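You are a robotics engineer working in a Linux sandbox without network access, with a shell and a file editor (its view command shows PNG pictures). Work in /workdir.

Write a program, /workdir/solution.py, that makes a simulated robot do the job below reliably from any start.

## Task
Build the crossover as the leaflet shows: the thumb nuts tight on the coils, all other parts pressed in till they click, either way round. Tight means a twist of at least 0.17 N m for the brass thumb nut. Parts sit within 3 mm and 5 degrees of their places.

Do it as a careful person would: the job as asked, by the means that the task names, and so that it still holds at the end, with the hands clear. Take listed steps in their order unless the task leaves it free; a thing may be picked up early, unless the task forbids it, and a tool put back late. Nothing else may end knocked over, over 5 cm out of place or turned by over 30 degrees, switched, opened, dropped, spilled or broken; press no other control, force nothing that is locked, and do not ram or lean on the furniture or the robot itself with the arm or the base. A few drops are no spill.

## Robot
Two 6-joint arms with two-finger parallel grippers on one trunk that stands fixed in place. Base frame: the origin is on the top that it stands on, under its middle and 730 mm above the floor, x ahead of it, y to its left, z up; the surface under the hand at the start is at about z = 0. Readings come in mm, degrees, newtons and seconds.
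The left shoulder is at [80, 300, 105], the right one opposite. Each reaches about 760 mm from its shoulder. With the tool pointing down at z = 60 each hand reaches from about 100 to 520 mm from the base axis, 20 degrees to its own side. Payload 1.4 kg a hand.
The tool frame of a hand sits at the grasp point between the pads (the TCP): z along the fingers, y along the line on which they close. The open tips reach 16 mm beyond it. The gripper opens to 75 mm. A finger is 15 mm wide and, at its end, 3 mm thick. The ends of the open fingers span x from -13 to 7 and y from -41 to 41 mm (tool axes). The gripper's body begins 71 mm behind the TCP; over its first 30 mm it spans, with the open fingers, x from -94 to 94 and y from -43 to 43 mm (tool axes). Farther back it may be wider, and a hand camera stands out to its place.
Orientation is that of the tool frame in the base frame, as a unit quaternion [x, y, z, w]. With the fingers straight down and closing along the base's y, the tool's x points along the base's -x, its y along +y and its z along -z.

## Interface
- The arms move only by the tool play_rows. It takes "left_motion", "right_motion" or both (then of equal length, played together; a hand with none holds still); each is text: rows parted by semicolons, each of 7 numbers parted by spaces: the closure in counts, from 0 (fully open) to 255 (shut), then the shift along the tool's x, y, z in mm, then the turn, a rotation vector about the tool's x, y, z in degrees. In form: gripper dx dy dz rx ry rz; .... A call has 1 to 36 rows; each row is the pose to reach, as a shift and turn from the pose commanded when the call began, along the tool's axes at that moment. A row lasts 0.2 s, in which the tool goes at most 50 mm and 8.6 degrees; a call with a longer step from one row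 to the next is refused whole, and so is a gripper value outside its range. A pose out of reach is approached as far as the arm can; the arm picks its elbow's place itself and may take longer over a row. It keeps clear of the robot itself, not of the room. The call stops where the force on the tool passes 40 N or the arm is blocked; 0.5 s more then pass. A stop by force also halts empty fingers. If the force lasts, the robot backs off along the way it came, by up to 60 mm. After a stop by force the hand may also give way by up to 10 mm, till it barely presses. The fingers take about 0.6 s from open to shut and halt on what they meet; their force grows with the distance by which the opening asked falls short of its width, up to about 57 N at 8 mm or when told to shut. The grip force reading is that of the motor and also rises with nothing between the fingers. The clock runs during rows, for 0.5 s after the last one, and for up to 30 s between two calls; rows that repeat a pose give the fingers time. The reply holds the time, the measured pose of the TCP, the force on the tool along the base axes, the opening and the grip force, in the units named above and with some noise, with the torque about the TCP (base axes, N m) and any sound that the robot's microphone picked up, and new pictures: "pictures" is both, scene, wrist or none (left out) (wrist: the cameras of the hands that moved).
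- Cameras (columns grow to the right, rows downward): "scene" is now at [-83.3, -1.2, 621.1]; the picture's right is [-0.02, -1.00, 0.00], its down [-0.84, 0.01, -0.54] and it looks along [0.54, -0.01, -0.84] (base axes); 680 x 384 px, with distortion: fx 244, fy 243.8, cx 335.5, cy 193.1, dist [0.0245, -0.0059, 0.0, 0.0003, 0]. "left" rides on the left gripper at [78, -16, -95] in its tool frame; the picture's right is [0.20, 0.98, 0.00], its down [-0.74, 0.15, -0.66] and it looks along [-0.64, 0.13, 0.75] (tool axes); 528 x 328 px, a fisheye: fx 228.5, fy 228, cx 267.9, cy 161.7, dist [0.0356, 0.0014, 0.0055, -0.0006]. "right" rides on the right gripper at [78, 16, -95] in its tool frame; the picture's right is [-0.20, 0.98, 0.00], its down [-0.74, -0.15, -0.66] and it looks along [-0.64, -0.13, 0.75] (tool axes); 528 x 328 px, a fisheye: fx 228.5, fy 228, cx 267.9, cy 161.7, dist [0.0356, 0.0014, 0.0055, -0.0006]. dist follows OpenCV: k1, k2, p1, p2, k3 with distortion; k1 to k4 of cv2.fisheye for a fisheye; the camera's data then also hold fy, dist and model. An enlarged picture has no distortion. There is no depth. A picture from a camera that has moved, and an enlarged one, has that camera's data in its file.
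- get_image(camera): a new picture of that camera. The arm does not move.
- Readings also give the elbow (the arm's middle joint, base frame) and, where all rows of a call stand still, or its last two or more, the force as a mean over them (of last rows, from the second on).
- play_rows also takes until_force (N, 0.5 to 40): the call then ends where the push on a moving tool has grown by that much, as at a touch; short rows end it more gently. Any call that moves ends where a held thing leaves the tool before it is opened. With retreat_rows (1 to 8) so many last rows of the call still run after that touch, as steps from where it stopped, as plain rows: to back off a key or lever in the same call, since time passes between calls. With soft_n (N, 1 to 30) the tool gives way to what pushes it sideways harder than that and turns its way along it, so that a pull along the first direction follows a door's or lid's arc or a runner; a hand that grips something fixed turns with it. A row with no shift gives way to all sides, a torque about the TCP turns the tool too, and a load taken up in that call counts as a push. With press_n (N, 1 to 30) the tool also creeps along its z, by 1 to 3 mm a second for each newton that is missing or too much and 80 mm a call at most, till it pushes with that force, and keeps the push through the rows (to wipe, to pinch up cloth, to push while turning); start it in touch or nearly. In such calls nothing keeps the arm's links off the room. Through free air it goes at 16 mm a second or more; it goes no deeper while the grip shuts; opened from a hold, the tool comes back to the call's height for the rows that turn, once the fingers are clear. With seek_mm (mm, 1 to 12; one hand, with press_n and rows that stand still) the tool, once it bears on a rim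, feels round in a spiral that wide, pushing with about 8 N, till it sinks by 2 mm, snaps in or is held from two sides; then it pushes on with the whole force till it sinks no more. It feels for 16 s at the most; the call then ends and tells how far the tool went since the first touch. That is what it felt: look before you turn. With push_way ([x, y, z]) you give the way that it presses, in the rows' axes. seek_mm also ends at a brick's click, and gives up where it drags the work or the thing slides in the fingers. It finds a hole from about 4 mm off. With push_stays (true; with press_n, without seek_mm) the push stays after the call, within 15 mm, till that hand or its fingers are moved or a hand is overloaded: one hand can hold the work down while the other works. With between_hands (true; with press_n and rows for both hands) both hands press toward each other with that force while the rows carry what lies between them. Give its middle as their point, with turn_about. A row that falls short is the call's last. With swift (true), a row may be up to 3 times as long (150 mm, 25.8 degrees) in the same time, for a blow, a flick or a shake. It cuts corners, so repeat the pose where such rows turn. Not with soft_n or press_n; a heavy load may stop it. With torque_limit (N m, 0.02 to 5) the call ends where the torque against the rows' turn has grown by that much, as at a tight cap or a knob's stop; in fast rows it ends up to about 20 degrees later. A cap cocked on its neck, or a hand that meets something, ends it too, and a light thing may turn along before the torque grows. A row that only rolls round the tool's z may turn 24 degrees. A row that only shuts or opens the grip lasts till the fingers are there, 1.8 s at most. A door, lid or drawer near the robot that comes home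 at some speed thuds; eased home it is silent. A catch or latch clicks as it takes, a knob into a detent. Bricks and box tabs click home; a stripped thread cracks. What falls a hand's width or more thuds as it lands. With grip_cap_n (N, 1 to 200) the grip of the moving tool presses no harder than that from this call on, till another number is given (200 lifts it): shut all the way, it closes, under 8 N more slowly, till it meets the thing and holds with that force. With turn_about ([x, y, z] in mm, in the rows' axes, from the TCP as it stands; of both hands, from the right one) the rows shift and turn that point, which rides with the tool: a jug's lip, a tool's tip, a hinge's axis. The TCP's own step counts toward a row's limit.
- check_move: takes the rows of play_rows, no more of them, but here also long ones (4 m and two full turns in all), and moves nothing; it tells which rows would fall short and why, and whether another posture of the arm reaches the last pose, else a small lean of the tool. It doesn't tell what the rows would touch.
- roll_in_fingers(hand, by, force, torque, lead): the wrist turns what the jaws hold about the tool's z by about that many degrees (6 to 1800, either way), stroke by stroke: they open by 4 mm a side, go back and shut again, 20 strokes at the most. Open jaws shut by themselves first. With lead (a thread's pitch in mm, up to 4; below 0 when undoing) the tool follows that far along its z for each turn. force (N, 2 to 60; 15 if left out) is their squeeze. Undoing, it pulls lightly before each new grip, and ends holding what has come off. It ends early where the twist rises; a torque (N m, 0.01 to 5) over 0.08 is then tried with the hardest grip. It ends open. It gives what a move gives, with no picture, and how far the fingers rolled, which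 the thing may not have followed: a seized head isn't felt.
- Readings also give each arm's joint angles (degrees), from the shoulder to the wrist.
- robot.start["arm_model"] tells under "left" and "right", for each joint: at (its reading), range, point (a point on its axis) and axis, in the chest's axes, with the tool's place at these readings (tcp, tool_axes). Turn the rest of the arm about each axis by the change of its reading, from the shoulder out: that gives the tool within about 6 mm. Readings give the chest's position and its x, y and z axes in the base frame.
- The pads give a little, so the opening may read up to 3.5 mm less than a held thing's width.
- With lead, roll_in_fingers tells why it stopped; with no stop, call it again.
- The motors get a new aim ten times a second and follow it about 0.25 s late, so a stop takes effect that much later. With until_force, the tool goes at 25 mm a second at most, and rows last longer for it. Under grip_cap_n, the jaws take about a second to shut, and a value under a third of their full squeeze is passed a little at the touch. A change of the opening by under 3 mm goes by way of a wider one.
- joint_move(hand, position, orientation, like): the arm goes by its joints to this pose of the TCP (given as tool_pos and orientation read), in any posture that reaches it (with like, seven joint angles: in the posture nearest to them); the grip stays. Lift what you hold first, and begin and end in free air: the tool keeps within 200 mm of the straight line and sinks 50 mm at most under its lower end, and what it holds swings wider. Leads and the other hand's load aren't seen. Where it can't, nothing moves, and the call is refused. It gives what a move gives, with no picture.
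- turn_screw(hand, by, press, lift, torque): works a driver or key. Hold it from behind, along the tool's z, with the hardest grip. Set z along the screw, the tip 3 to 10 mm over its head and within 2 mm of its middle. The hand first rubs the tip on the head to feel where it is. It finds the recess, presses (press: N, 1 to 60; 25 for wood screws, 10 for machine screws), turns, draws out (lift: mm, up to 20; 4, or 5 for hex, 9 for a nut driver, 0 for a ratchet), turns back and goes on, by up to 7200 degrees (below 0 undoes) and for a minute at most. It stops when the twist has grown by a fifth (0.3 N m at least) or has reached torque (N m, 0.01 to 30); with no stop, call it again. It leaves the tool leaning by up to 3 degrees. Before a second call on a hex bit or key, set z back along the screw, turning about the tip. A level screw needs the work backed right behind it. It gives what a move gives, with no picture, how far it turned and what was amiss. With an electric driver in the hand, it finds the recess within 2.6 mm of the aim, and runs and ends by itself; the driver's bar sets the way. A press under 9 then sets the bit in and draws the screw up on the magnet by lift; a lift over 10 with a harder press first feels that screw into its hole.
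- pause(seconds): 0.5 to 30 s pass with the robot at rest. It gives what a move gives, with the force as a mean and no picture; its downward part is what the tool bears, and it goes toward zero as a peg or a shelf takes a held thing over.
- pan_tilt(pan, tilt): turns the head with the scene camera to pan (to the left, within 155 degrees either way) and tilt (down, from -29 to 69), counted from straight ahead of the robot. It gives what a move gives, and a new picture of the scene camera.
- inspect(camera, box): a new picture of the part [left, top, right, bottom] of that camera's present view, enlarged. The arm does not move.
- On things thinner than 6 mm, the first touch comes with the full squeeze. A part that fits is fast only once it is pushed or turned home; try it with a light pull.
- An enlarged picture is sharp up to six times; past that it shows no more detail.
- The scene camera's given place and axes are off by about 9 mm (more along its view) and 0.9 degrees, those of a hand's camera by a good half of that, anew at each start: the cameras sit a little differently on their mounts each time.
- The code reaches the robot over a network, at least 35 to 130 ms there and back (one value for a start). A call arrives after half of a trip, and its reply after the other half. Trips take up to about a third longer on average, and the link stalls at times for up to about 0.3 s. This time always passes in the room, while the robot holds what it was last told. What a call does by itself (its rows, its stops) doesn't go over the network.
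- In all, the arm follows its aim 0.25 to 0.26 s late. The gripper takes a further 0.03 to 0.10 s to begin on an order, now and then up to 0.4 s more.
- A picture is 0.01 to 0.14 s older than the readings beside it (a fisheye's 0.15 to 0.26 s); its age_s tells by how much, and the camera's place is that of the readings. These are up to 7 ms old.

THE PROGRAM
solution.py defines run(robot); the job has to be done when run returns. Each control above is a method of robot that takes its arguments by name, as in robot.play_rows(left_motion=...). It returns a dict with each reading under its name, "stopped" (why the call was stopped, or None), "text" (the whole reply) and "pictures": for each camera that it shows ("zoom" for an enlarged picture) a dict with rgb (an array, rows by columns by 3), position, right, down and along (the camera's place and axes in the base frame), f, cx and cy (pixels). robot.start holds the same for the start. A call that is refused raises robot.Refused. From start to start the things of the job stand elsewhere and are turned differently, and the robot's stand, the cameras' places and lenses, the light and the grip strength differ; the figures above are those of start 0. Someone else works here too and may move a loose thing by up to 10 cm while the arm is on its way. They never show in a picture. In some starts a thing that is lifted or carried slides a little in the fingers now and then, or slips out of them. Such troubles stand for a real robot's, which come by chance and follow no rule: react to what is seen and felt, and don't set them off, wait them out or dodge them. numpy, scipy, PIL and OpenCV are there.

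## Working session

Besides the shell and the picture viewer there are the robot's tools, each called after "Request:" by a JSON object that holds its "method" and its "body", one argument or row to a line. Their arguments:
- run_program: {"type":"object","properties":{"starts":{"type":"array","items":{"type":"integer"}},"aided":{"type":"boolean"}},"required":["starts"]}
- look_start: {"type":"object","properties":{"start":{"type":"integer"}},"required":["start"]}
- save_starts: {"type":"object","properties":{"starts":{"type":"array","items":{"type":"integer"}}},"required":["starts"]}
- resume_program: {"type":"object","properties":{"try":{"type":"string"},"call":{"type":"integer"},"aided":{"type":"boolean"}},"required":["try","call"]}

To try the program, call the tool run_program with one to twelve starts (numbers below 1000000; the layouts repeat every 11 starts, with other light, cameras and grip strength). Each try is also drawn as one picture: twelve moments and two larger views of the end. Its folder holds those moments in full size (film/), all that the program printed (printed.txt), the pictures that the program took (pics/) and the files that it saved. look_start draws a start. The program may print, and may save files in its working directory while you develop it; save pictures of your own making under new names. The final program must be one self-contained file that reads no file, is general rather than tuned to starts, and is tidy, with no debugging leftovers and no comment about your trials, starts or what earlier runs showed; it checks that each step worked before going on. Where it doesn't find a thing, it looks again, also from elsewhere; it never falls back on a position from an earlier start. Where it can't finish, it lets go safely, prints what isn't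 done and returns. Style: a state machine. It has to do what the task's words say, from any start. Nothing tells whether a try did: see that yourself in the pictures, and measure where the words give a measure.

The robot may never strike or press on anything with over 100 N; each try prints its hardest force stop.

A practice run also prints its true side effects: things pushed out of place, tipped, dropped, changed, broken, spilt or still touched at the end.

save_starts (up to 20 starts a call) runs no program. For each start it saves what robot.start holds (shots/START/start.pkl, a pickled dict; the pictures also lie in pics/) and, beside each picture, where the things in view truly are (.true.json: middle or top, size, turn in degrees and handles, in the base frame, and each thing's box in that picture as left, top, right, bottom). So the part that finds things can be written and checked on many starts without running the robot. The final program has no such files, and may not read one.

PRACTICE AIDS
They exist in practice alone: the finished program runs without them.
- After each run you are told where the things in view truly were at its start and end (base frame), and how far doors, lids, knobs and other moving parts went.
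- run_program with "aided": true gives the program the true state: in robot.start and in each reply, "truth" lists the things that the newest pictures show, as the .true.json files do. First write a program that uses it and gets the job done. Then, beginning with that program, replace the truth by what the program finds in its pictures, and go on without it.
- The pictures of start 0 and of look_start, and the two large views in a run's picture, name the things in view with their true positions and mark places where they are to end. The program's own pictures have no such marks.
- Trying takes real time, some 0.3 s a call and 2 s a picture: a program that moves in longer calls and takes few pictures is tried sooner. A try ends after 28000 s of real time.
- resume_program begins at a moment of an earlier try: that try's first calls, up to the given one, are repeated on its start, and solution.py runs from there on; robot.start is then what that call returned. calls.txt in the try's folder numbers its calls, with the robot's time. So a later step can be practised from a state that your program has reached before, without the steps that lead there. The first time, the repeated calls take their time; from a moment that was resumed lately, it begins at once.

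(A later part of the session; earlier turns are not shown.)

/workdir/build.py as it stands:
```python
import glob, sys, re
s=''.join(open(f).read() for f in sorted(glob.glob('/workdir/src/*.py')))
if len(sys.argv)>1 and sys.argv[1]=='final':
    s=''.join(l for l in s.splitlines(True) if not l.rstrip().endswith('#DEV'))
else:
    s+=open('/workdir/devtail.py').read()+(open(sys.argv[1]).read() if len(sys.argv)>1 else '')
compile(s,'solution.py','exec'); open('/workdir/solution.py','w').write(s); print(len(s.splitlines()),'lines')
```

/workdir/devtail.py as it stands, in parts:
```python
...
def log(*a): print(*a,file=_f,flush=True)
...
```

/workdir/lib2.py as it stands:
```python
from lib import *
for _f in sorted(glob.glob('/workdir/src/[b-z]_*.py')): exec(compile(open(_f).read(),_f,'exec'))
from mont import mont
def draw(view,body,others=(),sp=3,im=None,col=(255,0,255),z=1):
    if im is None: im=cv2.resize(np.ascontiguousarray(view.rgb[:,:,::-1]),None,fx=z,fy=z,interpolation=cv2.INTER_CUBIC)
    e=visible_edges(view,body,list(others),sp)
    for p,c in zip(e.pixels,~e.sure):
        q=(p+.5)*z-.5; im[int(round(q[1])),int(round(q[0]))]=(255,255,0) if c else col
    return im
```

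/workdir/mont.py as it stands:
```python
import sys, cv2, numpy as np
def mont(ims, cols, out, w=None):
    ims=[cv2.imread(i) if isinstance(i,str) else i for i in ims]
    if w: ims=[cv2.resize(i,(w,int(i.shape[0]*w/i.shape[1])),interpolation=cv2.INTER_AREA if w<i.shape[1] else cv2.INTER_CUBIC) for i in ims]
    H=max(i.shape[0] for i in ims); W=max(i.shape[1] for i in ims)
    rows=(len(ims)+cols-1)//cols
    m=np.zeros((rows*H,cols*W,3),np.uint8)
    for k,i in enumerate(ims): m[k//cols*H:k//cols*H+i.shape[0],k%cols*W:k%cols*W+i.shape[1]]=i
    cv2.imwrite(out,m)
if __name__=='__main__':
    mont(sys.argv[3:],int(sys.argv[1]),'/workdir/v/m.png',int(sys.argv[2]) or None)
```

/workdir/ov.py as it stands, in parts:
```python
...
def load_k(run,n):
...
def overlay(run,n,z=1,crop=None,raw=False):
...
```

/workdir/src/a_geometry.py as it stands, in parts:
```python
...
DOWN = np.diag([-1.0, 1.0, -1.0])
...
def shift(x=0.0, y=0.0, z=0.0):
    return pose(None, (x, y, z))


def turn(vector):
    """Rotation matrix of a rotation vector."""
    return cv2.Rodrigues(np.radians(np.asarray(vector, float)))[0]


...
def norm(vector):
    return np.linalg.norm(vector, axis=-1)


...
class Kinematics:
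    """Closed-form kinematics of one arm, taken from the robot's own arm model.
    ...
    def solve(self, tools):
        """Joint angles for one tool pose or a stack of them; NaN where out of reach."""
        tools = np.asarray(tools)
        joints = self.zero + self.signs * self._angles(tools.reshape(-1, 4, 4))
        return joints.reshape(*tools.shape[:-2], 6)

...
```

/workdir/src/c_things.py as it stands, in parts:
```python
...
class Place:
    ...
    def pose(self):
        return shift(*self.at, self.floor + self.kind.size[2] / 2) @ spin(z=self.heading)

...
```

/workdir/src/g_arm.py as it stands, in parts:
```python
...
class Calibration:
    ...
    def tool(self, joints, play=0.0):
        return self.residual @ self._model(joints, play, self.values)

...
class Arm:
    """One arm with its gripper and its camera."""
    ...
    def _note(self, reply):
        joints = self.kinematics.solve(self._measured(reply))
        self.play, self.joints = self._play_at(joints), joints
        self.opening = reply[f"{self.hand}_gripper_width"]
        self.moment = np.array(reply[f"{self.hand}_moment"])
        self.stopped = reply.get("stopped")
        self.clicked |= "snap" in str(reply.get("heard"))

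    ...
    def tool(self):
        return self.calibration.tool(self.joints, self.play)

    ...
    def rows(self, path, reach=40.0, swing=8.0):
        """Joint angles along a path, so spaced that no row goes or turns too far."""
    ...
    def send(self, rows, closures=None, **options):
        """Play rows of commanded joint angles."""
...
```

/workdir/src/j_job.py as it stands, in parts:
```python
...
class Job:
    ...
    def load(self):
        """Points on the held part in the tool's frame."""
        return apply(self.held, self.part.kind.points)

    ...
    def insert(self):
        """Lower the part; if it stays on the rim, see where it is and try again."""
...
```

```bash
cd /workdir && cat > tsv2.py <<'E'
from lib2 import *
import pickle
np.set_printoptions(precision=2,suppress=True,linewidth=220,floatmode='fixed',sign=' ')
R=pickle.load(open('runs/022_start0/sv.pkl','rb'))
s=pickle.load(open('shots/0/start.pkl','rb'))
k=Kinematics(s['arm_model']['left'],pose(np.array(s['chest axes']).T,s['chest position']))
for tag in dict.fromkeys(r[0] for r in R):
    e=np.array([r[2]-r[1] for r in R if r[0]==tag]); p=np.array([(k.tool(r[2])-k.tool(r[1]))[:3,3] for r in R if r[0]==tag])
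    print(f'{tag:12s}','mean',e.mean(0),'sd',e.std(0),'tcp',p.mean(0),p.std(0))
    if tag in('pause','zero1','zero6','pause3'): print(np.c_[e,p])
E
python tsv2.py
```

```text
pause        mean [-0.08  0.07 -0.01  0.04 -0.02 -0.08] sd [ 0.00  0.05  0.07  0.05  0.01  0.00] tcp [ 0.18  0.50 -0.37] [ 0.04  0.00  0.09]
[[-0.07 -0.04  0.11 -0.07 -0.00 -0.07  0.20  0.50 -0.20]
 [-0.07 -0.04  0.14 -0.10 -0.00 -0.07  0.20  0.50 -0.30]
 [-0.08  0.10 -0.08  0.09 -0.02 -0.08  0.20  0.50 -0.30]
 [-0.08  0.10 -0.08  0.09 -0.02 -0.08  0.20  0.50 -0.30]
 [-0.08  0.10 -0.08  0.09 -0.02 -0.08  0.20  0.50 -0.30]
 [-0.08  0.10 -0.08  0.09 -0.02 -0.08  0.20  0.50 -0.30]
 [-0.08  0.09 -0.04  0.06 -0.02 -0.08  0.20  0.50 -0.40]
 [-0.08  0.09 -0.04  0.06 -0.02 -0.08  0.20  0.50 -0.40]
 [-0.08  0.09 -0.04  0.06 -0.02 -0.08  0.20  0.50 -0.40]
 [-0.08  0.09 -0.04  0.06 -0.02 -0.08  0.20  0.50 -0.40]
 [-0.08  0.09 -0.04  0.06 -0.02 -0.08  0.20  0.50 -0.40]
 [-0.08  0.09 -0.04  0.06 -0.02 -0.08  0.20  0.50 -0.40]
 [-0.07  0.06  0.04  0.02 -0.02 -0.07  0.10  0.50 -0.50]
 [-0.07  0.06  0.04  0.02 -0.02 -0.07  0.10  0.50 -0.50]
 [-0.07  0.06  0.04  0.02 -0.02 -0.07  0.10  0.50 -0.50]]
pause3       mean [-0.05  0.03  0.17 -0.09 -0.02 -0.05] sd [ 0.01  0.02  0.07  0.05  0.00  0.01] tcp [-0.02  0.32 -0.86] [ 0.07  0.07  0.16]
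[[-0.07  0.06  0.04  0.02 -0.02 -0.07  0.10  0.50 -0.50]
 [-0.04  0.04  0.13 -0.06 -0.02 -0.04  0.00  0.30 -0.80]
 [-0.04  0.04  0.13 -0.06 -0.02 -0.04  0.00  0.30 -0.80]
 [-0.04  0.04  0.17 -0.09 -0.02 -0.04  0.00  0.30 -0.90]
 [-0.04  0.04  0.17 -0.09 -0.02 -0.04  0.00  0.30 -0.90]
 [-0.04  0.00  0.25 -0.14 -0.02 -0.04 -0.10  0.30 -1.00]
 [-0.04  0.00  0.25 -0.14 -0.02 -0.04 -0.10  0.30 -1.00]
 [-0.04  0.00  0.25 -0.14 -0.02 -0.04 -0.10  0.30 -1.00]]
zero1        mean [-0.14 -0.99  1.93 -1.32 -0.00  0.05] sd [ 0.07  0.50  0.97  0.66  0.03  0.03] tcp [-0.49  1.32 -1.51] [ 0.25  0.68  0.76]
[[ 0.00  0.00  0.00  0.00  0.00  0.00  0.00  0.00  0.00]
 [ 0.00  0.00  0.00  0.00  0.00  0.00  0.00  0.00  0.00]
 [ 0.00  0.00  0.00  0.00  0.00  0.00  0.00  0.00  0.00]
 [-0.21 -1.32  2.57 -1.72 -0.02  0.02 -0.69  2.00 -1.99]
 [-0.21 -1.32  2.57 -1.72 -0.02  0.02 -0.69  2.00 -1.99]
 [-0.18 -1.23  2.37 -1.62 -0.02  0.05 -0.59  1.70 -1.79]
 [-0.19 -1.20  2.33 -1.60 -0.02  0.04 -0.49  1.70 -1.79]
 [-0.19 -1.20  2.33 -1.60 -0.02  0.04 -0.49  1.70 -1.79]
 [-0.17 -1.22  2.38 -1.63 -0.02  0.06 -0.59  1.60 -1.89]
 [-0.17 -1.22  2.38 -1.63 -0.02  0.06 -0.59  1.60 -1.89]
 [-0.17 -1.22  2.38 -1.63 -0.02  0.06 -0.59  1.60 -1.89]
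 [-0.16 -1.20  2.35 -1.62 -0.02  0.07 -0.59  1.50 -1.89]
 [-0.16 -1.20  2.35 -1.62 -0.02  0.07 -0.59  1.50 -1.89]
 [-0.15 -1.23  2.40 -1.64 -0.02  0.08 -0.69  1.50 -1.89]
 [-0.10 -1.35  2.58 -1.79  0.12  0.13 -0.69  1.50 -1.89]]
zero6        mean [-0.05 -1.29  2.48 -1.76  0.12  0.08] sd [ 0.02  0.03  0.05  0.02  0.00  0.02] tcp [-0.67  1.17 -1.90] [ 0.04  0.14  0.03]
[[-0.09 -1.33  2.55 -1.78  0.12  0.14 -0.69  1.40 -1.89]
 [-0.07 -1.33  2.56 -1.78  0.12  0.05 -0.69  1.40 -1.89]
 [-0.06 -1.32  2.53 -1.77  0.12  0.06 -0.69  1.30 -1.89]
 [-0.06 -1.32  2.53 -1.77  0.12  0.06 -0.69  1.30 -1.89]
 [-0.05 -1.30  2.50 -1.76  0.12  0.07 -0.69  1.20 -1.89]
 [-0.05 -1.30  2.50 -1.76  0.12  0.07 -0.69  1.20 -1.89]
 [-0.04 -1.28  2.47 -1.75  0.12  0.08 -0.69  1.10 -1.89]
 [-0.04 -1.28  2.47 -1.75  0.12  0.08 -0.69  1.10 -1.89]
 [-0.04 -1.28  2.47 -1.75  0.12  0.08 -0.69  1.10 -1.89]
 [-0.04 -1.24  2.40 -1.72  0.12  0.08 -0.59  1.00 -1.89]
 [-0.04 -1.24  2.40 -1.72  0.12  0.08 -0.59  1.00 -1.89]
 [-0.04 -1.24  2.43 -1.75  0.12  0.08 -0.59  1.00 -1.99]]
up2_1_8      mean [ 0.00  0.00  0.00  0.00  0.00  0.00] sd [ 0.00  0.00  0.00  0.00  0.00  0.00] tcp [ 0.00  0.00  0.00] [ 0.00  0.00  0.00]
down2_1_8    mean [ 0.00  0.00  0.00  0.00  0.00  0.00] sd [ 0.00  0.00  0.00  0.00  0.00  0.00] tcp [ 0.00  0.00  0.00] [ 0.00  0.00  0.00]
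up1_0_8      mean [ 0.00  0.00  0.00  0.00  0.00  0.00] sd [ 0.00  0.00  0.00  0.00  0.00  0.00] tcp [ 0.00  0.00  0.00] [ 0.00  0.00  0.00]
down1_0_8    mean [-0.00 -1.71  2.65 -1.68 -0.03  0.01] sd [ 0.06  0.72  1.12  0.71  0.06  0.08] tcp [-1.96  1.13  0.20] [ 1.09  0.63  1.54]
up8_4_8      mean [ 0.00  0.00  0.00  0.00  0.00  0.00] sd [ 0.00  0.00  0.00  0.00  0.00  0.00] tcp [ 0.00  0.00  0.00] [ 0.00  0.00  0.00]
down8_4_8    mean [ 0.00  0.00  0.00  0.00  0.00  0.00] sd [ 0.00  0.00  0.00  0.00  0.00  0.00] tcp [ 0.00  0.00  0.00] [ 0.00  0.00  0.00]
up3_0_25     mean [ 0.00  0.00  0.00  0.00  0.00  0.00] sd [ 0.00  0.00  0.00  0.00  0.00  0.00] tcp [ 0.00  0.00  0.00] [ 0.00  0.00  0.00]
down3_0_25   mean [ 0.00  0.00  0.00  0.00  0.00  0.00] sd [ 0.00  0.00  0.00  0.00  0.00  0.00] tcp [ 0.00  0.00  0.00] [ 0.00  0.00  0.00]
updown       mean [ 0.00  0.00  0.00  0.00  0.00  0.00] sd [ 0.00  0.00  0.00  0.00  0.00  0.00] tcp [ 0.00  0.00  0.00] [ 0.00  0.00  0.00]
```

```bash
cd /workdir && cat > cfg_sv.py <<'E'
def run(robot):
    arm=Arm(robot,'left'); k=arm.kinematics; R=[]
    q0=np.array([-30,55,75,50,80,-20.]); T=pose(turn((0,0,-40))@turn((0,-22,0))@DOWN,(390,100,110)); q0=k.solve(T); log(q0)
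    arm.send(arm.rows([arm.joints,q0])+[q0])
    n0=arm._note
    def note(r): arm.raw=np.array(r['left_joint angles'])[k.JOINTS]; n0(r)
    arm._note=note
    def rec(tag,r=None):
        if r: arm._note(r)
        R.append((tag,k.solve(arm.command),arm.joints,arm.raw))
    for i in range(8): arm.send([q0]); rec('zero1')
    def line(a,b,n): return [k.solve(shift(z=a+(b-a)*(i+1)/n)@T) for i in range(n)]
    for n,hold,h in ((2,1,8),(1,0,8),(8,4,8),(3,0,25),(1,0,3)):
        for i in range(12):
            arm.send(line(0,h,2)); rec(f'up{n}_{hold}_{h}')
            arm.send(line(h,0,n)+[q0]*hold); rec(f'down{n}_{hold}_{h}')
    for i in range(12):
        arm.send(line(0,10,2)+line(10,0,2)+[q0]); rec('updown')
    for i in range(12):
        arm.send([k.solve(shift(x=0.3*(i+1))@T)]); rec('creepx')
    for i in range(12):
        arm.send([k.solve(shift(x=3.6,y=0.3*(i+1))@T)]); rec('creepy')
    for i in range(12):
        arm.send([k.solve(shift(x=3.6,y=3.6,z=-0.5*(i+1))@T)]); rec('creepz')
    for i in range(6):
        arm.send([k.solve(shift(x=3.6,y=3.6,z=-6+0.001*(i+1))@T)]); rec('tiny')
    pickle.dump(R,open('sv.pkl','wb'))
E
python build.py cfg_sv.py; python - <<'E'
import sys; sys.path.insert(0,'/workdir')
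from lib2 import *
import pickle
s=pickle.load(open('/workdir/shots/0/start.pkl','rb'))
k=Kinematics(s['arm_model']['left'],pose(np.array(s['chest axes']).T,s['chest position']))
for z in (110,135): print(k.solve(pose(turn((0,0,-40))@turn((0,-22,0))@DOWN,(390,100,z))))
print({a:b for a,b in s['pictures']['left'].items() if a!='rgb'}, s['left_orientation'])
E
```

```text
2048 lines
[30.69 14.3  92.02 51.94 86.52 -8.64]
[30.69 14.32 86.31 57.63 86.52 -8.64]
{'position': array([319.3, 281. , 209. ]), 'right': array([-0.2 ,  0.98, -0.  ]), 'down': array([0.76, 0.16, 0.62]), 'along': array([ 0.61,  0.13, -0.78]), 'f': 228.5, 'cx': 267.9, 'cy': 161.7, 'fy': 228.0, 'dist': array([ 0.04,  0.  ,  0.01, -0.  ]), 'model': 'fisheye', 'age_s': 0.227} [0.001, 1.0, -0.003, -0.019]
```

Request:
{"method": "run_program", "body": {
  "starts": [0]
}}

```text
start 0: the program ran to its end; ended at 207 s after 183 calls; force stops 0; side effects: none; picture: runs/023_start0/film.png
truly, at the start (base frame, mm): large copper coil middle [439.0, 339.0, 26.0], turned 177.0 degrees; medium copper coil middle [209.0, 220.0, 24.0], turned -47.0 degrees; small copper coil middle [195.0, 306.0, 22.0], turned -26.0 degrees; brass thumb nut middle [339.0, 392.0, 21.0], turned -101.0 degrees; brass thumb nut middle [177.0, 25.0, 10.0], turned -119.0 degrees; brass thumb nut middle [484.0, 120.0, 21.0], turned -150.0 degrees; ceramic resistor middle [330.0, -224.0, 20.0], turned -116.0 degrees; ceramic resistor middle [256.0, -291.0, 20.0], turned -137.0 degrees; green terminal block middle [227.0, 68.0, 21.0], turned -5.0 degrees; green terminal block middle [396.0, -250.0, 21.0], turned 93.0 degrees; orange blade fuse middle [195.0, -229.0, 22.0], turned -110.0 degrees; yellow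 can capacitor middle [478.0, -97.0, 34.0], turned 41.0 degrees; blue can capacitor middle [558.0, -261.0, 20.0], turned 65.0 degrees; red can capacitor middle [493.0, -226.0, 29.0], turned 13.0 degrees; black can capacitor middle [323.0, -125.0, 26.0], turned 7.0 degrees; circuit board middle [357.0, 65.0, 38.0], turned -90.0 degrees
truly, at the end (base frame, mm): large copper coil middle [439.0, 339.0, 26.0], turned 177.0 degrees; medium copper coil middle [209.0, 220.0, 24.0], turned -47.0 degrees; small copper coil middle [195.0, 306.0, 22.0], turned -26.0 degrees; brass thumb nut middle [339.0, 392.0, 21.0], turned -101.0 degrees; brass thumb nut middle [177.0, 25.0, 10.0], turned -119.0 degrees; brass thumb nut middle [484.0, 120.0, 21.0], turned -150.0 degrees; ceramic resistor middle [330.0, -224.0, 20.0], turned -116.0 degrees; ceramic resistor middle [256.0, -291.0, 20.0], turned -137.0 degrees; green terminal block middle [227.0, 68.0, 21.0], turned -5.0 degrees; green terminal block middle [396.0, -250.0, 21.0], turned 93.0 degrees; orange blade fuse middle [195.0, -229.0, 22.0], turned -110.0 degrees; yellow can capacitor middle [478.0, -97.0, 34.0], turned 41.0 degrees; blue can capacitor middle [558.0, -261.0, 20.0], turned 65.0 degrees; red can capacitor middle [493.0, -226.0, 29.0], turned 13.0 degrees; black can capacitor middle [323.0, -125.0, 26.0], turned 7.0 degrees; circuit board middle [357.0, 65.0, 38.0], turned -90.0 degrees
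```

```bash
cd /workdir && cat > tsv2.py <<'E'
from lib2 import *
import pickle
np.set_printoptions(precision=2,suppress=True,linewidth=220,floatmode='fixed',sign=' ')
R=pickle.load(open('runs/023_start0/sv.pkl','rb'))
s=pickle.load(open('shots/0/start.pkl','rb'))
k=Kinematics(s['arm_model']['left'],pose(np.array(s['chest axes']).T,s['chest position']))
for tag in dict.fromkeys(r[0] for r in R):
    e=np.array([r[2]-r[1] for r in R if r[0]==tag]); p=np.array([(k.tool(r[2])-k.tool(r[1]))[:3,3] for r in R if r[0]==tag]); w=np.array([r[3]-r[2] for r in R if r[0]==tag])
    print(f'{tag:12s}','mean',e.mean(0),'sd',e.std(0),'tcp',p.mean(0),p.std(0),'raw-ik sd',w.std(0))
    if tag in('creepx','creepz','tiny','down2_1_8'): print(np.c_[e,p])
E
python tsv2.py
```

```text
zero1        mean [-0.70 -0.01  0.11  0.19 -0.19 -0.20] sd [ 0.00  0.01  0.02  0.01  0.00  0.00] tcp [ 1.13  4.31 -0.67] [ 0.05  0.00  0.04] raw-ik sd [ 0.00  0.04  0.03  0.01  0.00  0.00]
up2_1_8      mean [-0.07  0.08  0.21 -0.10 -0.12  0.09] sd [ 0.08  0.06  0.18  0.15  0.05  0.09] tcp [-0.35  0.25 -1.47] [ 0.42  0.59  0.55] raw-ik sd [ 0.04  0.05  0.09  0.09  0.05  0.07]
down2_1_8    mean [-0.08 -0.02 -0.31  0.24 -0.14  0.13] sd [ 0.04  0.05  0.24  0.20  0.05  0.06] tcp [ 0.29 -0.14  1.52] [ 0.55  0.33  0.91] raw-ik sd [ 0.02  0.05  0.08  0.07  0.05  0.03]
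[[-0.07  0.01 -0.73  0.50 -0.06  0.01  1.09 -0.29  3.31]
 [-0.10  0.05 -0.62  0.48 -0.08  0.02  0.79  0.01  2.51]
 [-0.13 -0.07 -0.32  0.38 -0.21  0.12 -0.10  0.31  1.81]
 [-0.07 -0.05 -0.10  0.27 -0.09  0.16 -0.60  0.41  0.61]
 [-0.08 -0.07 -0.15  0.01 -0.03  0.14  0.70  0.01  1.21]
 [ 0.03  0.02 -0.28  0.25 -0.16  0.17 -0.30 -0.79  1.11]
 [-0.09  0.05 -0.50  0.33 -0.17  0.16  0.70 -0.39  2.01]
 [-0.08 -0.04 -0.24  0.06 -0.14  0.17  0.70 -0.39  1.51]
 [-0.11 -0.07 -0.05  0.11 -0.20  0.14 -0.20  0.21  0.61]
 [-0.06 -0.06 -0.24  0.29 -0.18  0.18 -0.30 -0.09  1.41]
 [-0.10  0.07 -0.59  0.40 -0.17  0.15  0.80 -0.39  2.31]
 [-0.07 -0.03  0.11 -0.20 -0.16  0.18  0.20 -0.29 -0.19]]
up1_0_8      mean [-0.02  0.16  0.29 -0.25 -0.09  0.18] sd [ 0.06  0.10  0.19  0.12  0.04  0.04] tcp [-0.28 -0.14 -2.30] [ 0.69  0.52  1.07] raw-ik sd [ 0.04  0.07  0.08  0.07  0.04  0.07]
down1_0_8    mean [-0.04  0.13 -0.36  0.17 -0.10  0.18] sd [ 0.09  0.08  0.26  0.15  0.05  0.05] tcp [ 0.65 -0.54  0.93] [ 0.80  0.55  1.32] raw-ik sd [ 0.04  0.05  0.05  0.06  0.04  0.05]
up8_4_8      mean [-0.03  0.11  0.26 -0.16 -0.11  0.17] sd [ 0.07  0.02  0.22  0.13  0.07  0.06] tcp [-0.53  0.01 -1.95] [ 0.41  0.55  1.03] raw-ik sd [ 0.03  0.05  0.05  0.05  0.07  0.05]
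down8_4_8    mean [-0.04  0.03 -0.29  0.33 -0.09  0.20] sd [ 0.04  0.04  0.20  0.13  0.05  0.03] tcp [-0.18 -0.06  1.06] [ 0.40  0.44  0.95] raw-ik sd [ 0.03  0.03  0.04  0.06  0.05  0.04]
up3_0_25     mean [-0.06 -0.05  0.32 -0.20 -0.12  0.11] sd [ 0.10  0.04  0.26  0.20  0.07  0.05] tcp [-0.42  0.20 -1.18] [ 0.64  0.61  1.10] raw-ik sd [ 0.04  0.04  0.04  0.04  0.06  0.05]
down3_0_25   mean [-0.02 -0.05 -0.38  0.31 -0.08  0.14] sd [ 0.07  0.06  0.21  0.10  0.06  0.08] tcp [ 0.16 -0.31  2.00] [ 0.67  0.62  1.08] raw-ik sd [ 0.04  0.04  0.04  0.06  0.07  0.07]
up1_0_3      mean [-0.01  0.06  0.19 -0.14 -0.08  0.17] sd [ 0.09  0.05  0.20  0.16  0.06  0.09] tcp [-0.37 -0.14 -1.23] [ 0.49  0.48  0.76] raw-ik sd [ 0.04  0.06  0.07  0.08  0.05  0.08]
down1_0_3    mean [-0.06  0.02 -0.29  0.19 -0.11  0.18] sd [ 0.09  0.04  0.18  0.10  0.08  0.06] tcp [ 0.35 -0.28  1.25] [ 0.55  0.46  0.75] raw-ik sd [ 0.04  0.05  0.06  0.05  0.06  0.07]
updown       mean [-0.03 -0.01 -0.27  0.29 -0.07  0.14] sd [ 0.05  0.05  0.23  0.24  0.04  0.06] tcp [-0.08 -0.04  1.23] [ 0.31  0.44  0.86] raw-ik sd [ 0.03  0.06  0.08  0.08  0.07  0.06]
creepx       mean [ 0.05 -0.22 -0.03  0.20  0.02  0.30] sd [ 0.05  0.09  0.17  0.15  0.07  0.10] tcp [-0.93 -0.05  1.36] [ 0.31  0.29  0.48] raw-ik sd [ 0.04  0.03  0.07  0.07  0.06  0.04]
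[[ 0.07 -0.05 -0.34  0.42 -0.04  0.18 -0.60 -0.49  1.81]
 [-0.04 -0.10 -0.31  0.42 -0.06  0.18 -0.40  0.21  1.91]
 [ 0.02 -0.16 -0.24  0.40 -0.04  0.24 -0.80  0.01  1.91]
 [ 0.02 -0.21 -0.15  0.37 -0.04  0.24 -1.00  0.11  1.81]
 [ 0.00 -0.36  0.09  0.06 -0.00  0.22 -0.70  0.21  1.81]
 [ 0.01 -0.30  0.07  0.12 -0.02  0.23 -0.90  0.21  1.41]
 [ 0.03 -0.35  0.15  0.11 -0.01  0.25 -1.20  0.21  1.41]
 [ 0.08 -0.17  0.03  0.16  0.11  0.38 -1.00  0.01  0.81]
 [ 0.10 -0.23  0.10  0.14  0.12  0.40 -1.30  0.01  0.81]
 [ 0.12 -0.27  0.15  0.13  0.13  0.42 -1.50  0.01  0.81]
 [ 0.11 -0.26  0.08  0.06  0.04  0.43 -1.10 -0.49  1.21]
 [ 0.09 -0.15  0.07 -0.04  0.03  0.41 -0.60 -0.59  0.61]]
creepy       mean [ 0.14  0.06 -0.13  0.09  0.07  0.39] sd [ 0.09  0.11  0.07  0.05  0.05  0.07] tcp [-0.43 -0.95  0.19] [ 0.27  0.50  0.54] raw-ik sd [ 0.05  0.02  0.05  0.08  0.01  0.06]
creepz       mean [ 0.19  0.13 -0.23  0.24  0.19  0.37] sd [ 0.07  0.04  0.09  0.09  0.06  0.06] tcp [-0.56 -0.84  0.13] [ 0.37  0.34  0.45] raw-ik sd [ 0.04  0.04  0.06  0.07  0.06  0.06]
[[ 0.14  0.14 -0.25  0.14  0.11  0.33 -0.01 -0.99  0.31]
 [ 0.15  0.12 -0.27  0.18  0.12  0.34 -0.11 -0.99  0.51]
 [ 0.18  0.11 -0.38  0.29  0.13  0.37 -0.21 -1.19  1.01]
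 [ 0.35  0.07 -0.05  0.13  0.28  0.51 -1.31 -1.49 -0.29]
 [ 0.29  0.16 -0.12  0.22  0.24  0.45 -1.21 -1.19 -0.59]
 [ 0.07  0.19 -0.21  0.28  0.06  0.30 -0.51 -0.29 -0.39]
 [ 0.14  0.20 -0.35  0.44  0.19  0.35 -0.61 -0.39  0.21]
 [ 0.19  0.11 -0.20  0.24  0.22  0.36 -0.61 -0.69  0.11]
 [ 0.19  0.11 -0.22  0.26  0.22  0.36 -0.61 -0.69  0.21]
 [ 0.17  0.11 -0.33  0.38  0.21  0.34 -0.51 -0.59  0.71]
 [ 0.17  0.12 -0.19  0.22  0.21  0.34 -0.51 -0.59  0.01]
 [ 0.22  0.14 -0.14  0.15  0.23  0.38 -0.61 -0.89 -0.29]]
tiny         mean [ 0.21  0.14 -0.13  0.14  0.23  0.38] sd [ 0.01  0.00  0.01  0.01  0.00  0.00] tcp [-0.61 -0.88 -0.34] [ 0.00  0.04  0.05] raw-ik sd [ 0.01  0.00  0.01  0.01  0.00  0.00]
[[ 0.22  0.14 -0.14  0.15  0.23  0.38 -0.61 -0.89 -0.29]
 [ 0.22  0.14 -0.14  0.15  0.23  0.38 -0.61 -0.89 -0.29]
 [ 0.22  0.14 -0.14  0.15  0.23  0.38 -0.61 -0.89 -0.29]
 [ 0.22  0.14 -0.12  0.13  0.23  0.38 -0.61 -0.89 -0.39]
 [ 0.22  0.14 -0.12  0.13  0.23  0.38 -0.61 -0.89 -0.40]
 [ 0.20  0.13 -0.10  0.13  0.23  0.37 -0.61 -0.79 -0.40]]
```

```bash
cd /workdir && grep -v " mv " runs/021_start3/log.txt | sed -n '/\[choose\]/,$p' | grep -v -e register -e "pic.*board" | cut -c1-150 | head -70; export OMP_NUM_THREADS=1; python - <<'E'
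from ov import *
mont([overlay('021_start3',n,1,0,r) for r in (1,0) for n in (16,26)]+[overlay('021_start9',16,1,0,r) for r in (1,0)],3,'v/m.png')
E
```

```text
[choose] t=95 real=188 call=42
  plan resistor [-102.85 -364.54   -3.75    1.01   -1.61  102.92] ('right', 12, 27.0, array([-102.91, -365.  ,   12.24,    1.01,   -1.61,  102.92]), '
  plan resistor [  16.35 -266.58   -3.75    0.1     0.01  152.78] ('right', 12, 27.0, array([  16.36, -266.58,   12.25,   -0.01,    0.07,  -27.22]), '
[look] t=95 real=189 call=42
  travel right share 0 spare 18.5
     pic 15 look
  seen 0.96 0.88 [-1.1   0.76  0.99] tilt 0.4
  plan resistor [  15.24 -265.82   -2.76    0.54    0.05  152.35] ('right', 12, 27.0, array([  15.35, -265.84,   13.24,   -0.04,    0.4 ,  -27.65]), '
[grasp] t=100 real=195 call=44
  held 0.79 [-0.92 -0.46 -0.92  0.64  0.12  0.61]
     pic 16 held
[carry] t=107 real=207 call=51
  carry 0.09496243911812917
  travel right share 0 spare 2.0
[align] t=109 real=211 call=52
  held 0.7 [-0.62  0.04 -0.78 -0.37  0.38 -0.43]
     pic 18 held
  offset 2.28 height 22.9
  held 0.69 [-0.33  0.   -0.45  0.59  0.44 -0.52]
     pic 20 held
  offset 3.65 height 8.0
  held 0.75 [ 0.39  0.03  0.55 -0.5  -0.5   0.54]
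     pic 22 held
  offset 2.11 height 8.8
  held 0.74 [-0.06 -0.   -0.07 -0.14  0.   -0.01]
     pic 24 held
  offset 1.52 height 6.1
  held 0.69 [-0.16  0.01 -0.2   0.04  0.2  -0.15]
     pic 26 held
  offset 0.09 height 9.4
[insert] t=127 real=260 call=73
  entered -3.0 offset 1.53 False
[press] t=129 real=265 call=74
    ! {'heard': 'snap'}
  pressed 14 -2.7 offset 2.01 True
  eased -0.8 offset 0.63
[release] t=131 real=273 call=76
  held 0.6 [ 0.15 -0.05  0.11  0.98  0.02 -0.68]
     pic 28 held
  SEATED resistor [-0.24 -0.24 -0.8   0.92  0.05 -0.64] world [ 0.24  0.24 -0.8 ]
[done] t=134 real=284 call=79
[choose] t=134 real=284 call=79
  plan terminal block [-136.83 -193.11   -1.55   -0.66   -0.38   99.11] ('left', 36, 51.0, array([-143.04, -194.05,   13.17,   34.32,    2.4 , -167.54
  plan terminal block [-148.88  -75.72   -0.87    1.9     0.23    5.37] ('left', 16, 31.0, array([-148.79,  -76.24,   15.12,   -0.35,    2.9 , -174.6 
[look] t=134 real=284 call=79
  travel right share 0 spare 2.0
  travel left share 0 spare 20.5
     pic 29 look
  seen 0.96 0.99 [-0.75 -1.75 -0.03] tilt 0.3
  plan terminal block [-149.63  -77.47   -0.9    -0.16    0.21    5.08] ('left', 16, 31.0, array([-149.57,  -77.42,   15.1 ,   -0.32,   -0.24, -174.92
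[grasp] t=144 real=299 call=83
  held 0.84 [-2.34 -0.84 -3.38 -0.26  1.   -0.77]
     pic 30 held
[carry] t=154 real=316 call=92
  carry 0.003106213591662547
  travel left share 0.08 spare 2.0
[align] t=160 real=326 call=93
  held 0.75 [ 2.51  1.02  3.67  0.83 -1.3   0.84]
     pic 32 held
  offset 5.72 height 23.7
  held 0.76 [0.42 0.2  0.75 0.44 0.4  0.17]
     pic 34 held
  offset 0.06 height 10.0
[insert] t=165 real=339 call=99
    ! {'heard': 'snap'}
  entered -4.3 offset 0.87 True
[press] t=167 real=345 call=100
  eased 1.4 offset 0.66
[release] t=168 real=348 call=101
  held 0.71 [ 1.34  0.28  1.51  0.22 -1.06  0.19]
```

View /workdir/v/m.png

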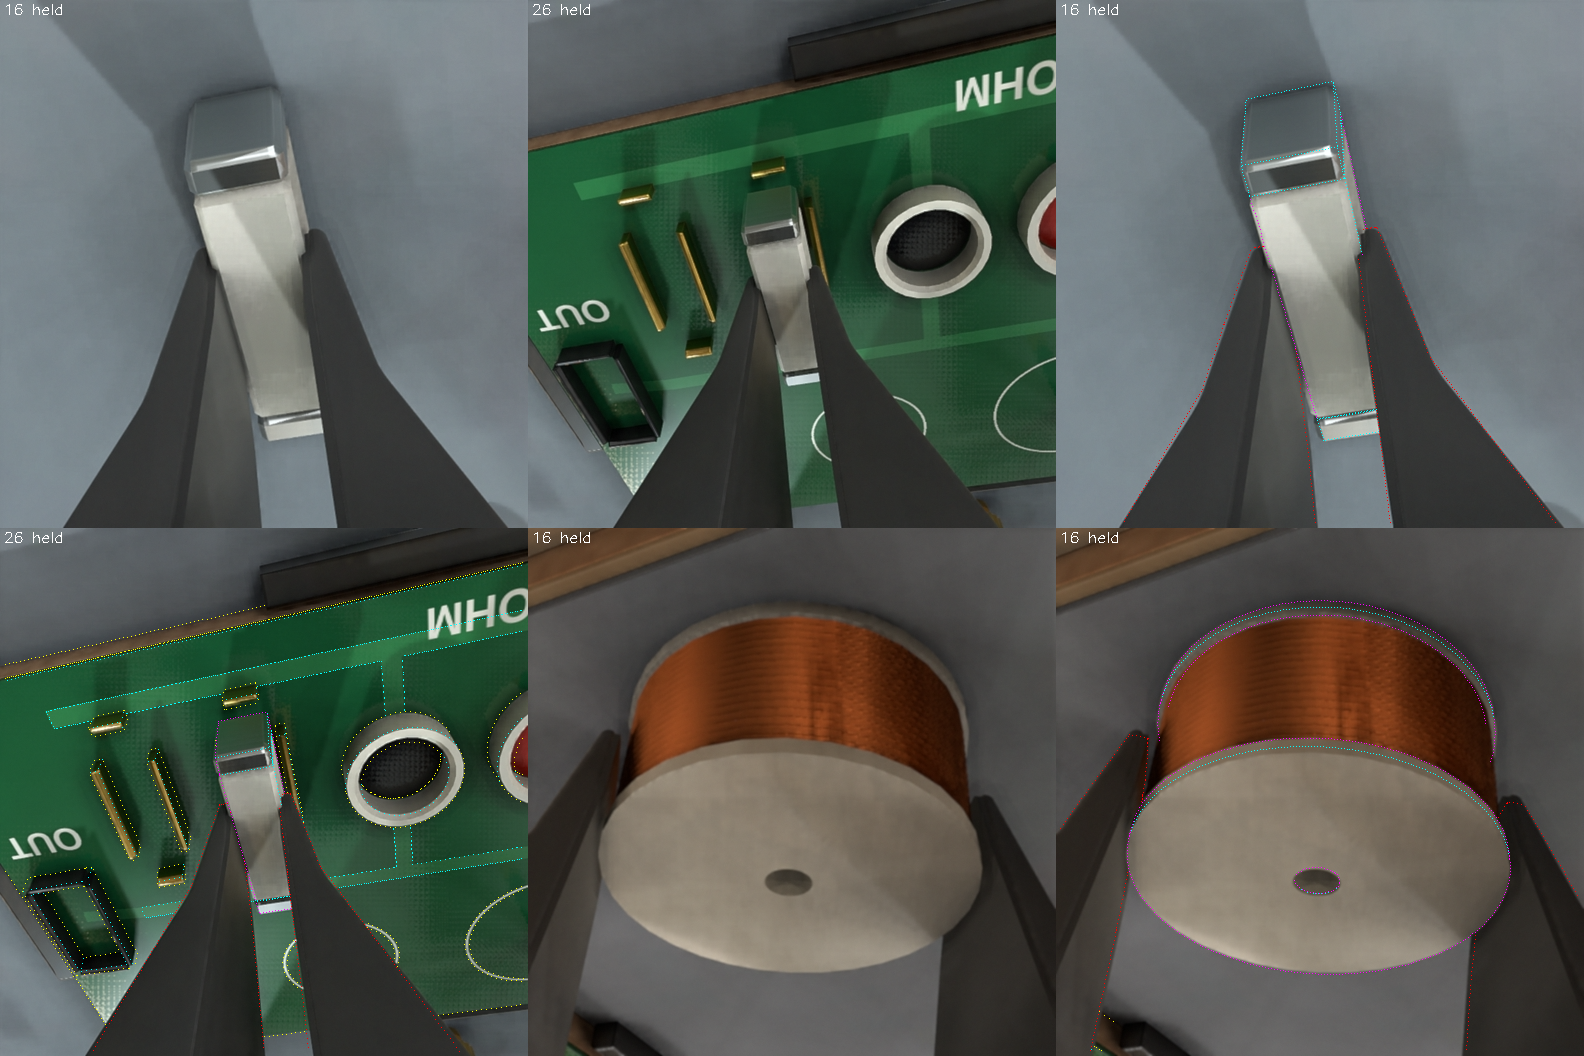

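```bash
cd /workdir && export OMP_NUM_THREADS=1; grep -h -e fingers -e "register" runs/021_start0/log.txt | cut -c1-120; python - <<'E'
from ov import *
mont([overlay('021_start0',n,1,0,0) for n in (1,9)],2,'v/m.png')
E
```

```text
  register 0.81 1698 [-11.73  10.9   14.56  -1.07  -3.18   3.52]
  fingers 0.66 [ -2.96  -3.48 129.58  33.42  27.01 -75.04]
  register 0.9 1831 [-6.52 -2.25  1.39 -0.64  2.15 -1.24]
  fingers 0.48 [ -2.91  -4.12 129.98  33.54  26.97 -75.36]
  register 0.75 925 [-1.34  0.08  0.91 -0.24  0.68 -0.3 ]
  fingers 0.53 [ -2.73  -3.43 129.33  33.47  26.9  -74.95]
  register 0.86 3125 [ 1.08  0.51 -1.11  0.46 -0.31 -0.15]
  fingers 0.48 [ -2.99  -4.35 130.68  33.67  27.46 -75.13]
  register 0.88 2689 [ 2.13  1.6   0.27  0.17 -0.24  0.22]
  fingers 0.61 [ -3.03  -3.5  129.59  33.4   26.93 -75.24]
  register 0.89 2924 [-2.54 -3.22  0.32 -0.43  0.03 -0.34]
  fingers 0.53 [ -2.74  -3.52 129.53  33.49  27.25 -74.94]
  register 0.79 2174 [ 2.01  2.09  0.64  0.67 -0.4   0.38]
  fingers 0.58 [ -2.96  -3.58 129.71  33.33  27.34 -75.16]
  register 0.64 811 [-10.61   1.03   7.46  -2.67  -2.13   1.74]
  fingers 0.48 [  0.56  -2.1  127.57  28.65  35.11 -97.19]
  register 0.91 2782 [-2.17 -0.31 -4.24 -0.5   0.76  0.39]
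  fingers 0.45 [  0.8   -3.71 130.32  29.12  35.35 -97.07]
  register 0.52 45 [2.94 0.68 2.01 0.41 0.07 0.22]
  register 0.54 162 [ 0.81 -1.88  0.44  0.21 -0.3   0.05]
  register 0.82 1878 [ 6.81 -1.25  0.88  0.3  -0.32 -0.04]
  fingers 0.42 [  0.3   -2.07 126.61  29.28  34.7  -96.96]
  register 0.8 1747 [-3.94  1.78 -2.84 -0.28 -0.21  0.12]
  fingers 0.46 [  0.44  -1.66 126.08  29.45  34.54 -96.82]
  register 0.86 2743 [-1.39  1.51 -0.32  0.11  0.55  0.47]
  fingers 0.39 [ -0.06  -1.69 125.22  29.77  34.93 -97.24]
  register 0.75 1397 [ 0.04 -0.4   0.95  0.16 -0.26 -0.1 ]
  fingers 0.43 [  0.94  -2.09 127.82  28.6   34.57 -96.72]
  register 0.79 1781 [ 0.28  2.64  1.58  0.56 -0.36  0.02]
  fingers 0.33 [  0.37  -0.98 125.82  30.13  36.02 -98.82]
```

View /workdir/v/m.png

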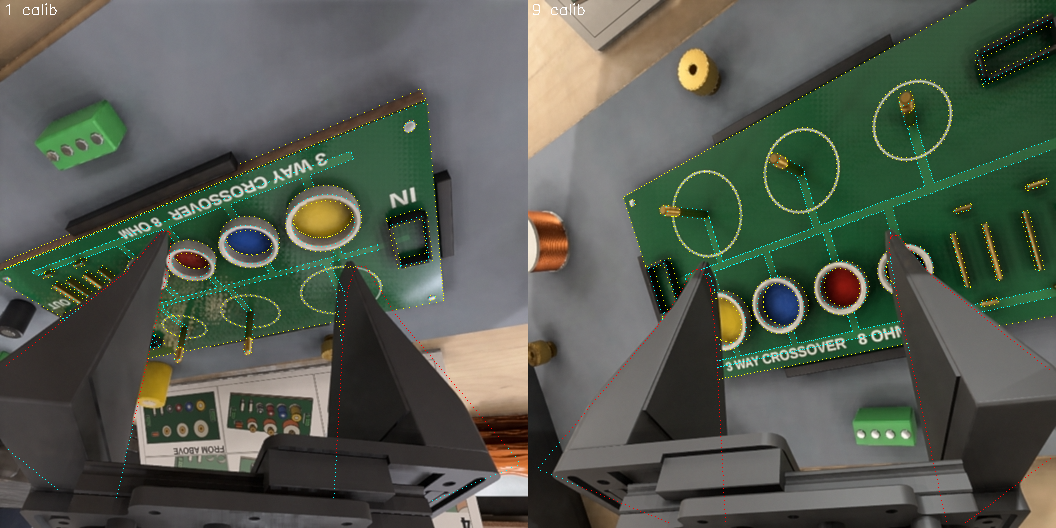

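```bash
cd /workdir && export OMP_NUM_THREADS=1; python - <<'E'
from ov import *
ims=[]
for run,ns in (('021_start3',range(1,8)),('021_start3',range(8,15))):
    D=[load_k(run,n) for n in ns]; d=D[-1]; v=d['view']
    print([ (x['view'].middle.round(1),round(x['view'].f,1)) for x in D][:3])
    g=np.mean([np.minimum(np.hypot(*[norm(cv2.Sobel(cv2.GaussianBlur(x['view'].colours,(0,0),.7),-1,a,1-a)) for a in (0,1)]),1.0) for x in D],0)
    v.rgb=np.repeat(np.clip((g-.15)*330,0,255).astype(np.uint8)[...,None],3,2)
    ims.append(draw(v,d['fing'],d['fixed'],5,z=1.5,col=(0,0,255))[300:])
    v.rgb=np.clip(np.mean([x['view'].rgb for x in D[:-1]],0)*1.6,0,255).astype(np.uint8)
    ims.append(cv2.resize(v.rgb[:,:,::-1],None,fx=1.5,fy=1.5)[300:])
mont(ims,2,'v/m.png')
E
```

```text
[(array([264.8, 293.5]), 336.8), (array([264.8, 293.5]), 336.8), (array([264.8, 293.5]), 336.8)]
[(array([264.8, 293.5]), 336.8), (array([264.8, 293.5]), 336.8), (array([264.8, 293.5]), 336.8)]
```

View /workdir/v/m.png

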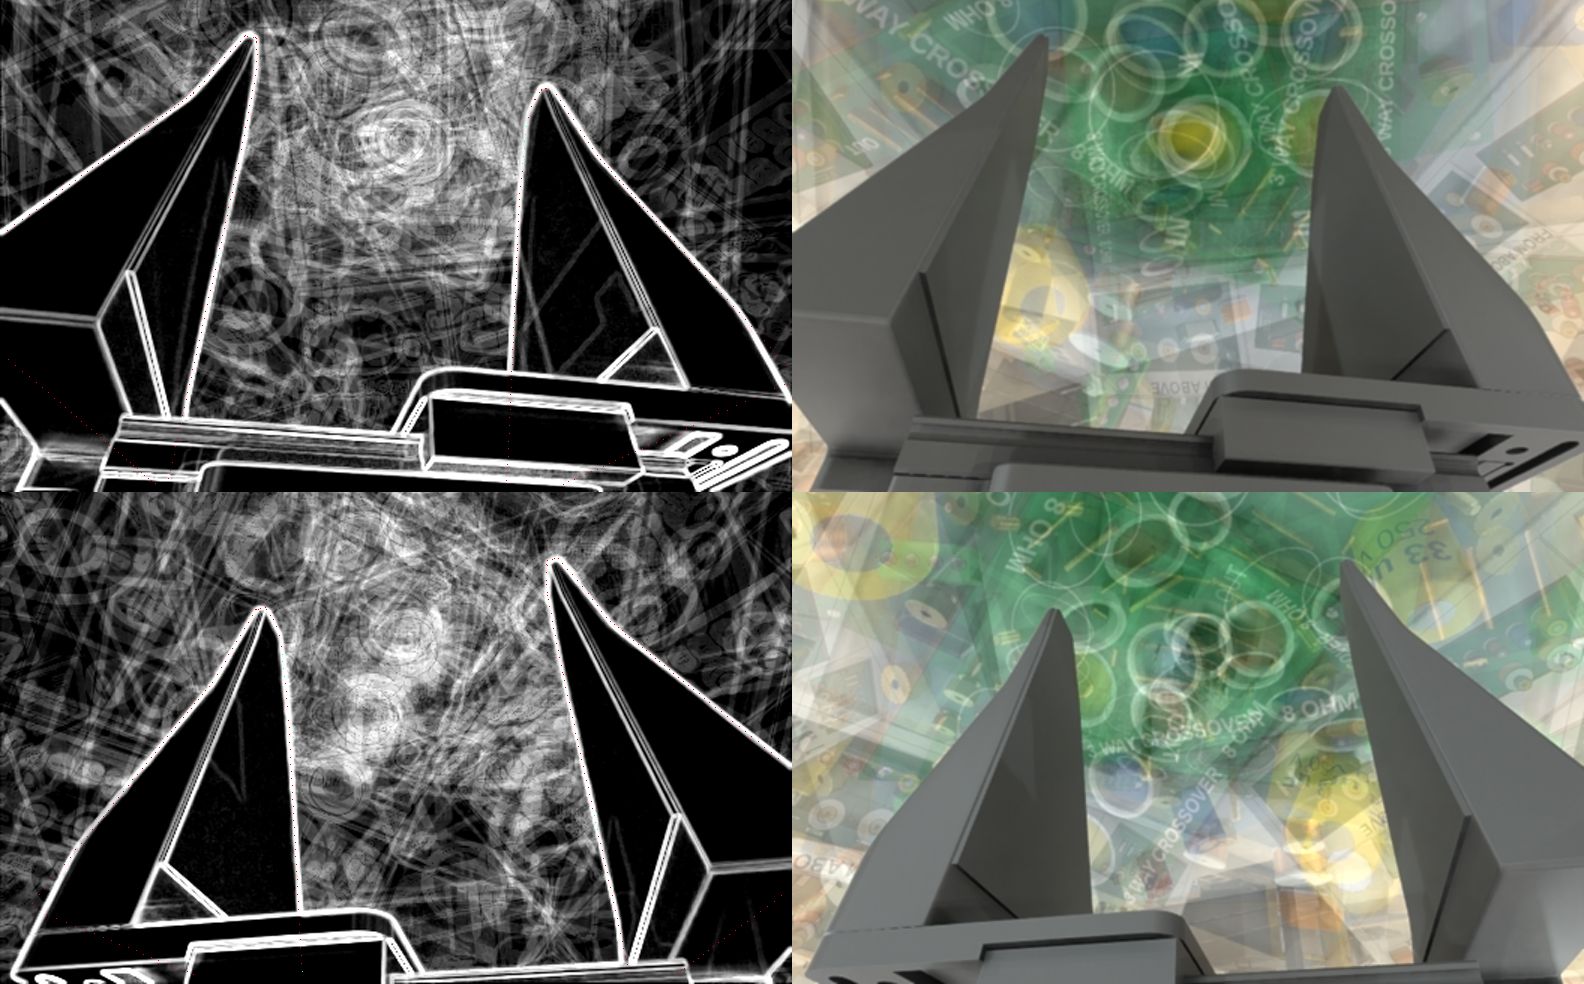

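```bash
cd /workdir && export OMP_NUM_THREADS=1; grep -A14 "t=160" runs/021_start9/log.txt | cut -c1-170; python - <<'E'
from ov import *
ims=[]
for run,n in (('021_start9',17),('021_start9',35),('021_start3',31)):
    d=load_k(run,n); v=d['view']
    ims.append(overlay(run,n,1,0,1))
mont(ims,3,'v/m.png')
E
grep -n -i -e seek -e truth -e "medium" runs/011_start0/log.txt | cut -c1-300 | head -20
```

```text
[insert] t=160 real=338 call=101
     mv left err [-0.95 -0.29 -1.53] dq [0.13 0.19 0.07 0.08 0.1  0.16] F [2.2, 0.0, -1.3] w 57.5
  entered -6.5 offset 1.03 False
[lower] t=162 real=341 call=102
     mv left err [-1.77  0.9  27.87] dq [-0.19 -3.14 -2.14  3.45 -0.26  0.09] F [0.4, -0.3, 13.2] w 57.5
  lowered 28.7 offset 0.87
TROUBLE the large coil sticks on its stud
[recover] t=164 real=347 call=103
[stop] t=164 real=347 call=103
     mv left err [0.59 0.6  0.52] dq [-0.22 -0.11  0.04 -0.1  -0.21 -0.01] F [-3.1, 0.3, 0.1] w 65.6
     mv left err [ 3.29 -1.45  8.95] dq [-0.   -0.71 -1.01  0.22 -0.03 -0.17] F [2.0, -1.0, 0.6] w 65.6
  travel left share 0 spare 18.4
     mv left err [ 0.3   0.9  -0.49] dq [ 0.19 -0.44  0.63 -0.66  0.64  0.31] F [0.4, 0.8, 2.7] w 65.6
END t=170 real=355 call=107
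4:   T medium copper coil [207.0, 218.0, 98.0] -48.0 1 [85.0, 112.0]
6:   T medium copper coil [397.0, 71.0, 81.0] -48.0 0 [67.0, 94.0]
8:   T medium copper coil [396.0, 71.0, 81.0] -48.0 1 [68.0, 94.0]
10:   T medium copper coil [396.0, 72.0, 81.0] -48.0 1 [68.0, 94.0]
13:   T medium copper coil [397.0, 71.0, 85.0] -48.0 1 [71.0, 98.0]
15:seek 20.8 [400.0, 79.4, 46.8] [ -0.12   1.05 -39.88] F [-2.3, 2.5, -1.8] w 46.1 54.0 stopped in row 10 (left hand): it sank and bears again, or is held from two sides; the commanded pose is now the measured one
17:['stopped', 'text', 'time_s', 'left_tool_pos', 'left_orientation', 'left_ft_force', 'left_mean force', 'left_moment', 'left_gripper_width', 'left_finger_force', 'left_joint angles', 'left_elbow', 'right_tool_pos', 'right_orientation', 'right_ft_force', 'right_mean force', 'right_moment', 'right_g
18:   T medium copper coil [397.0, 74.0, 37.0] -51.0 1 [24.0, 51.0]
```

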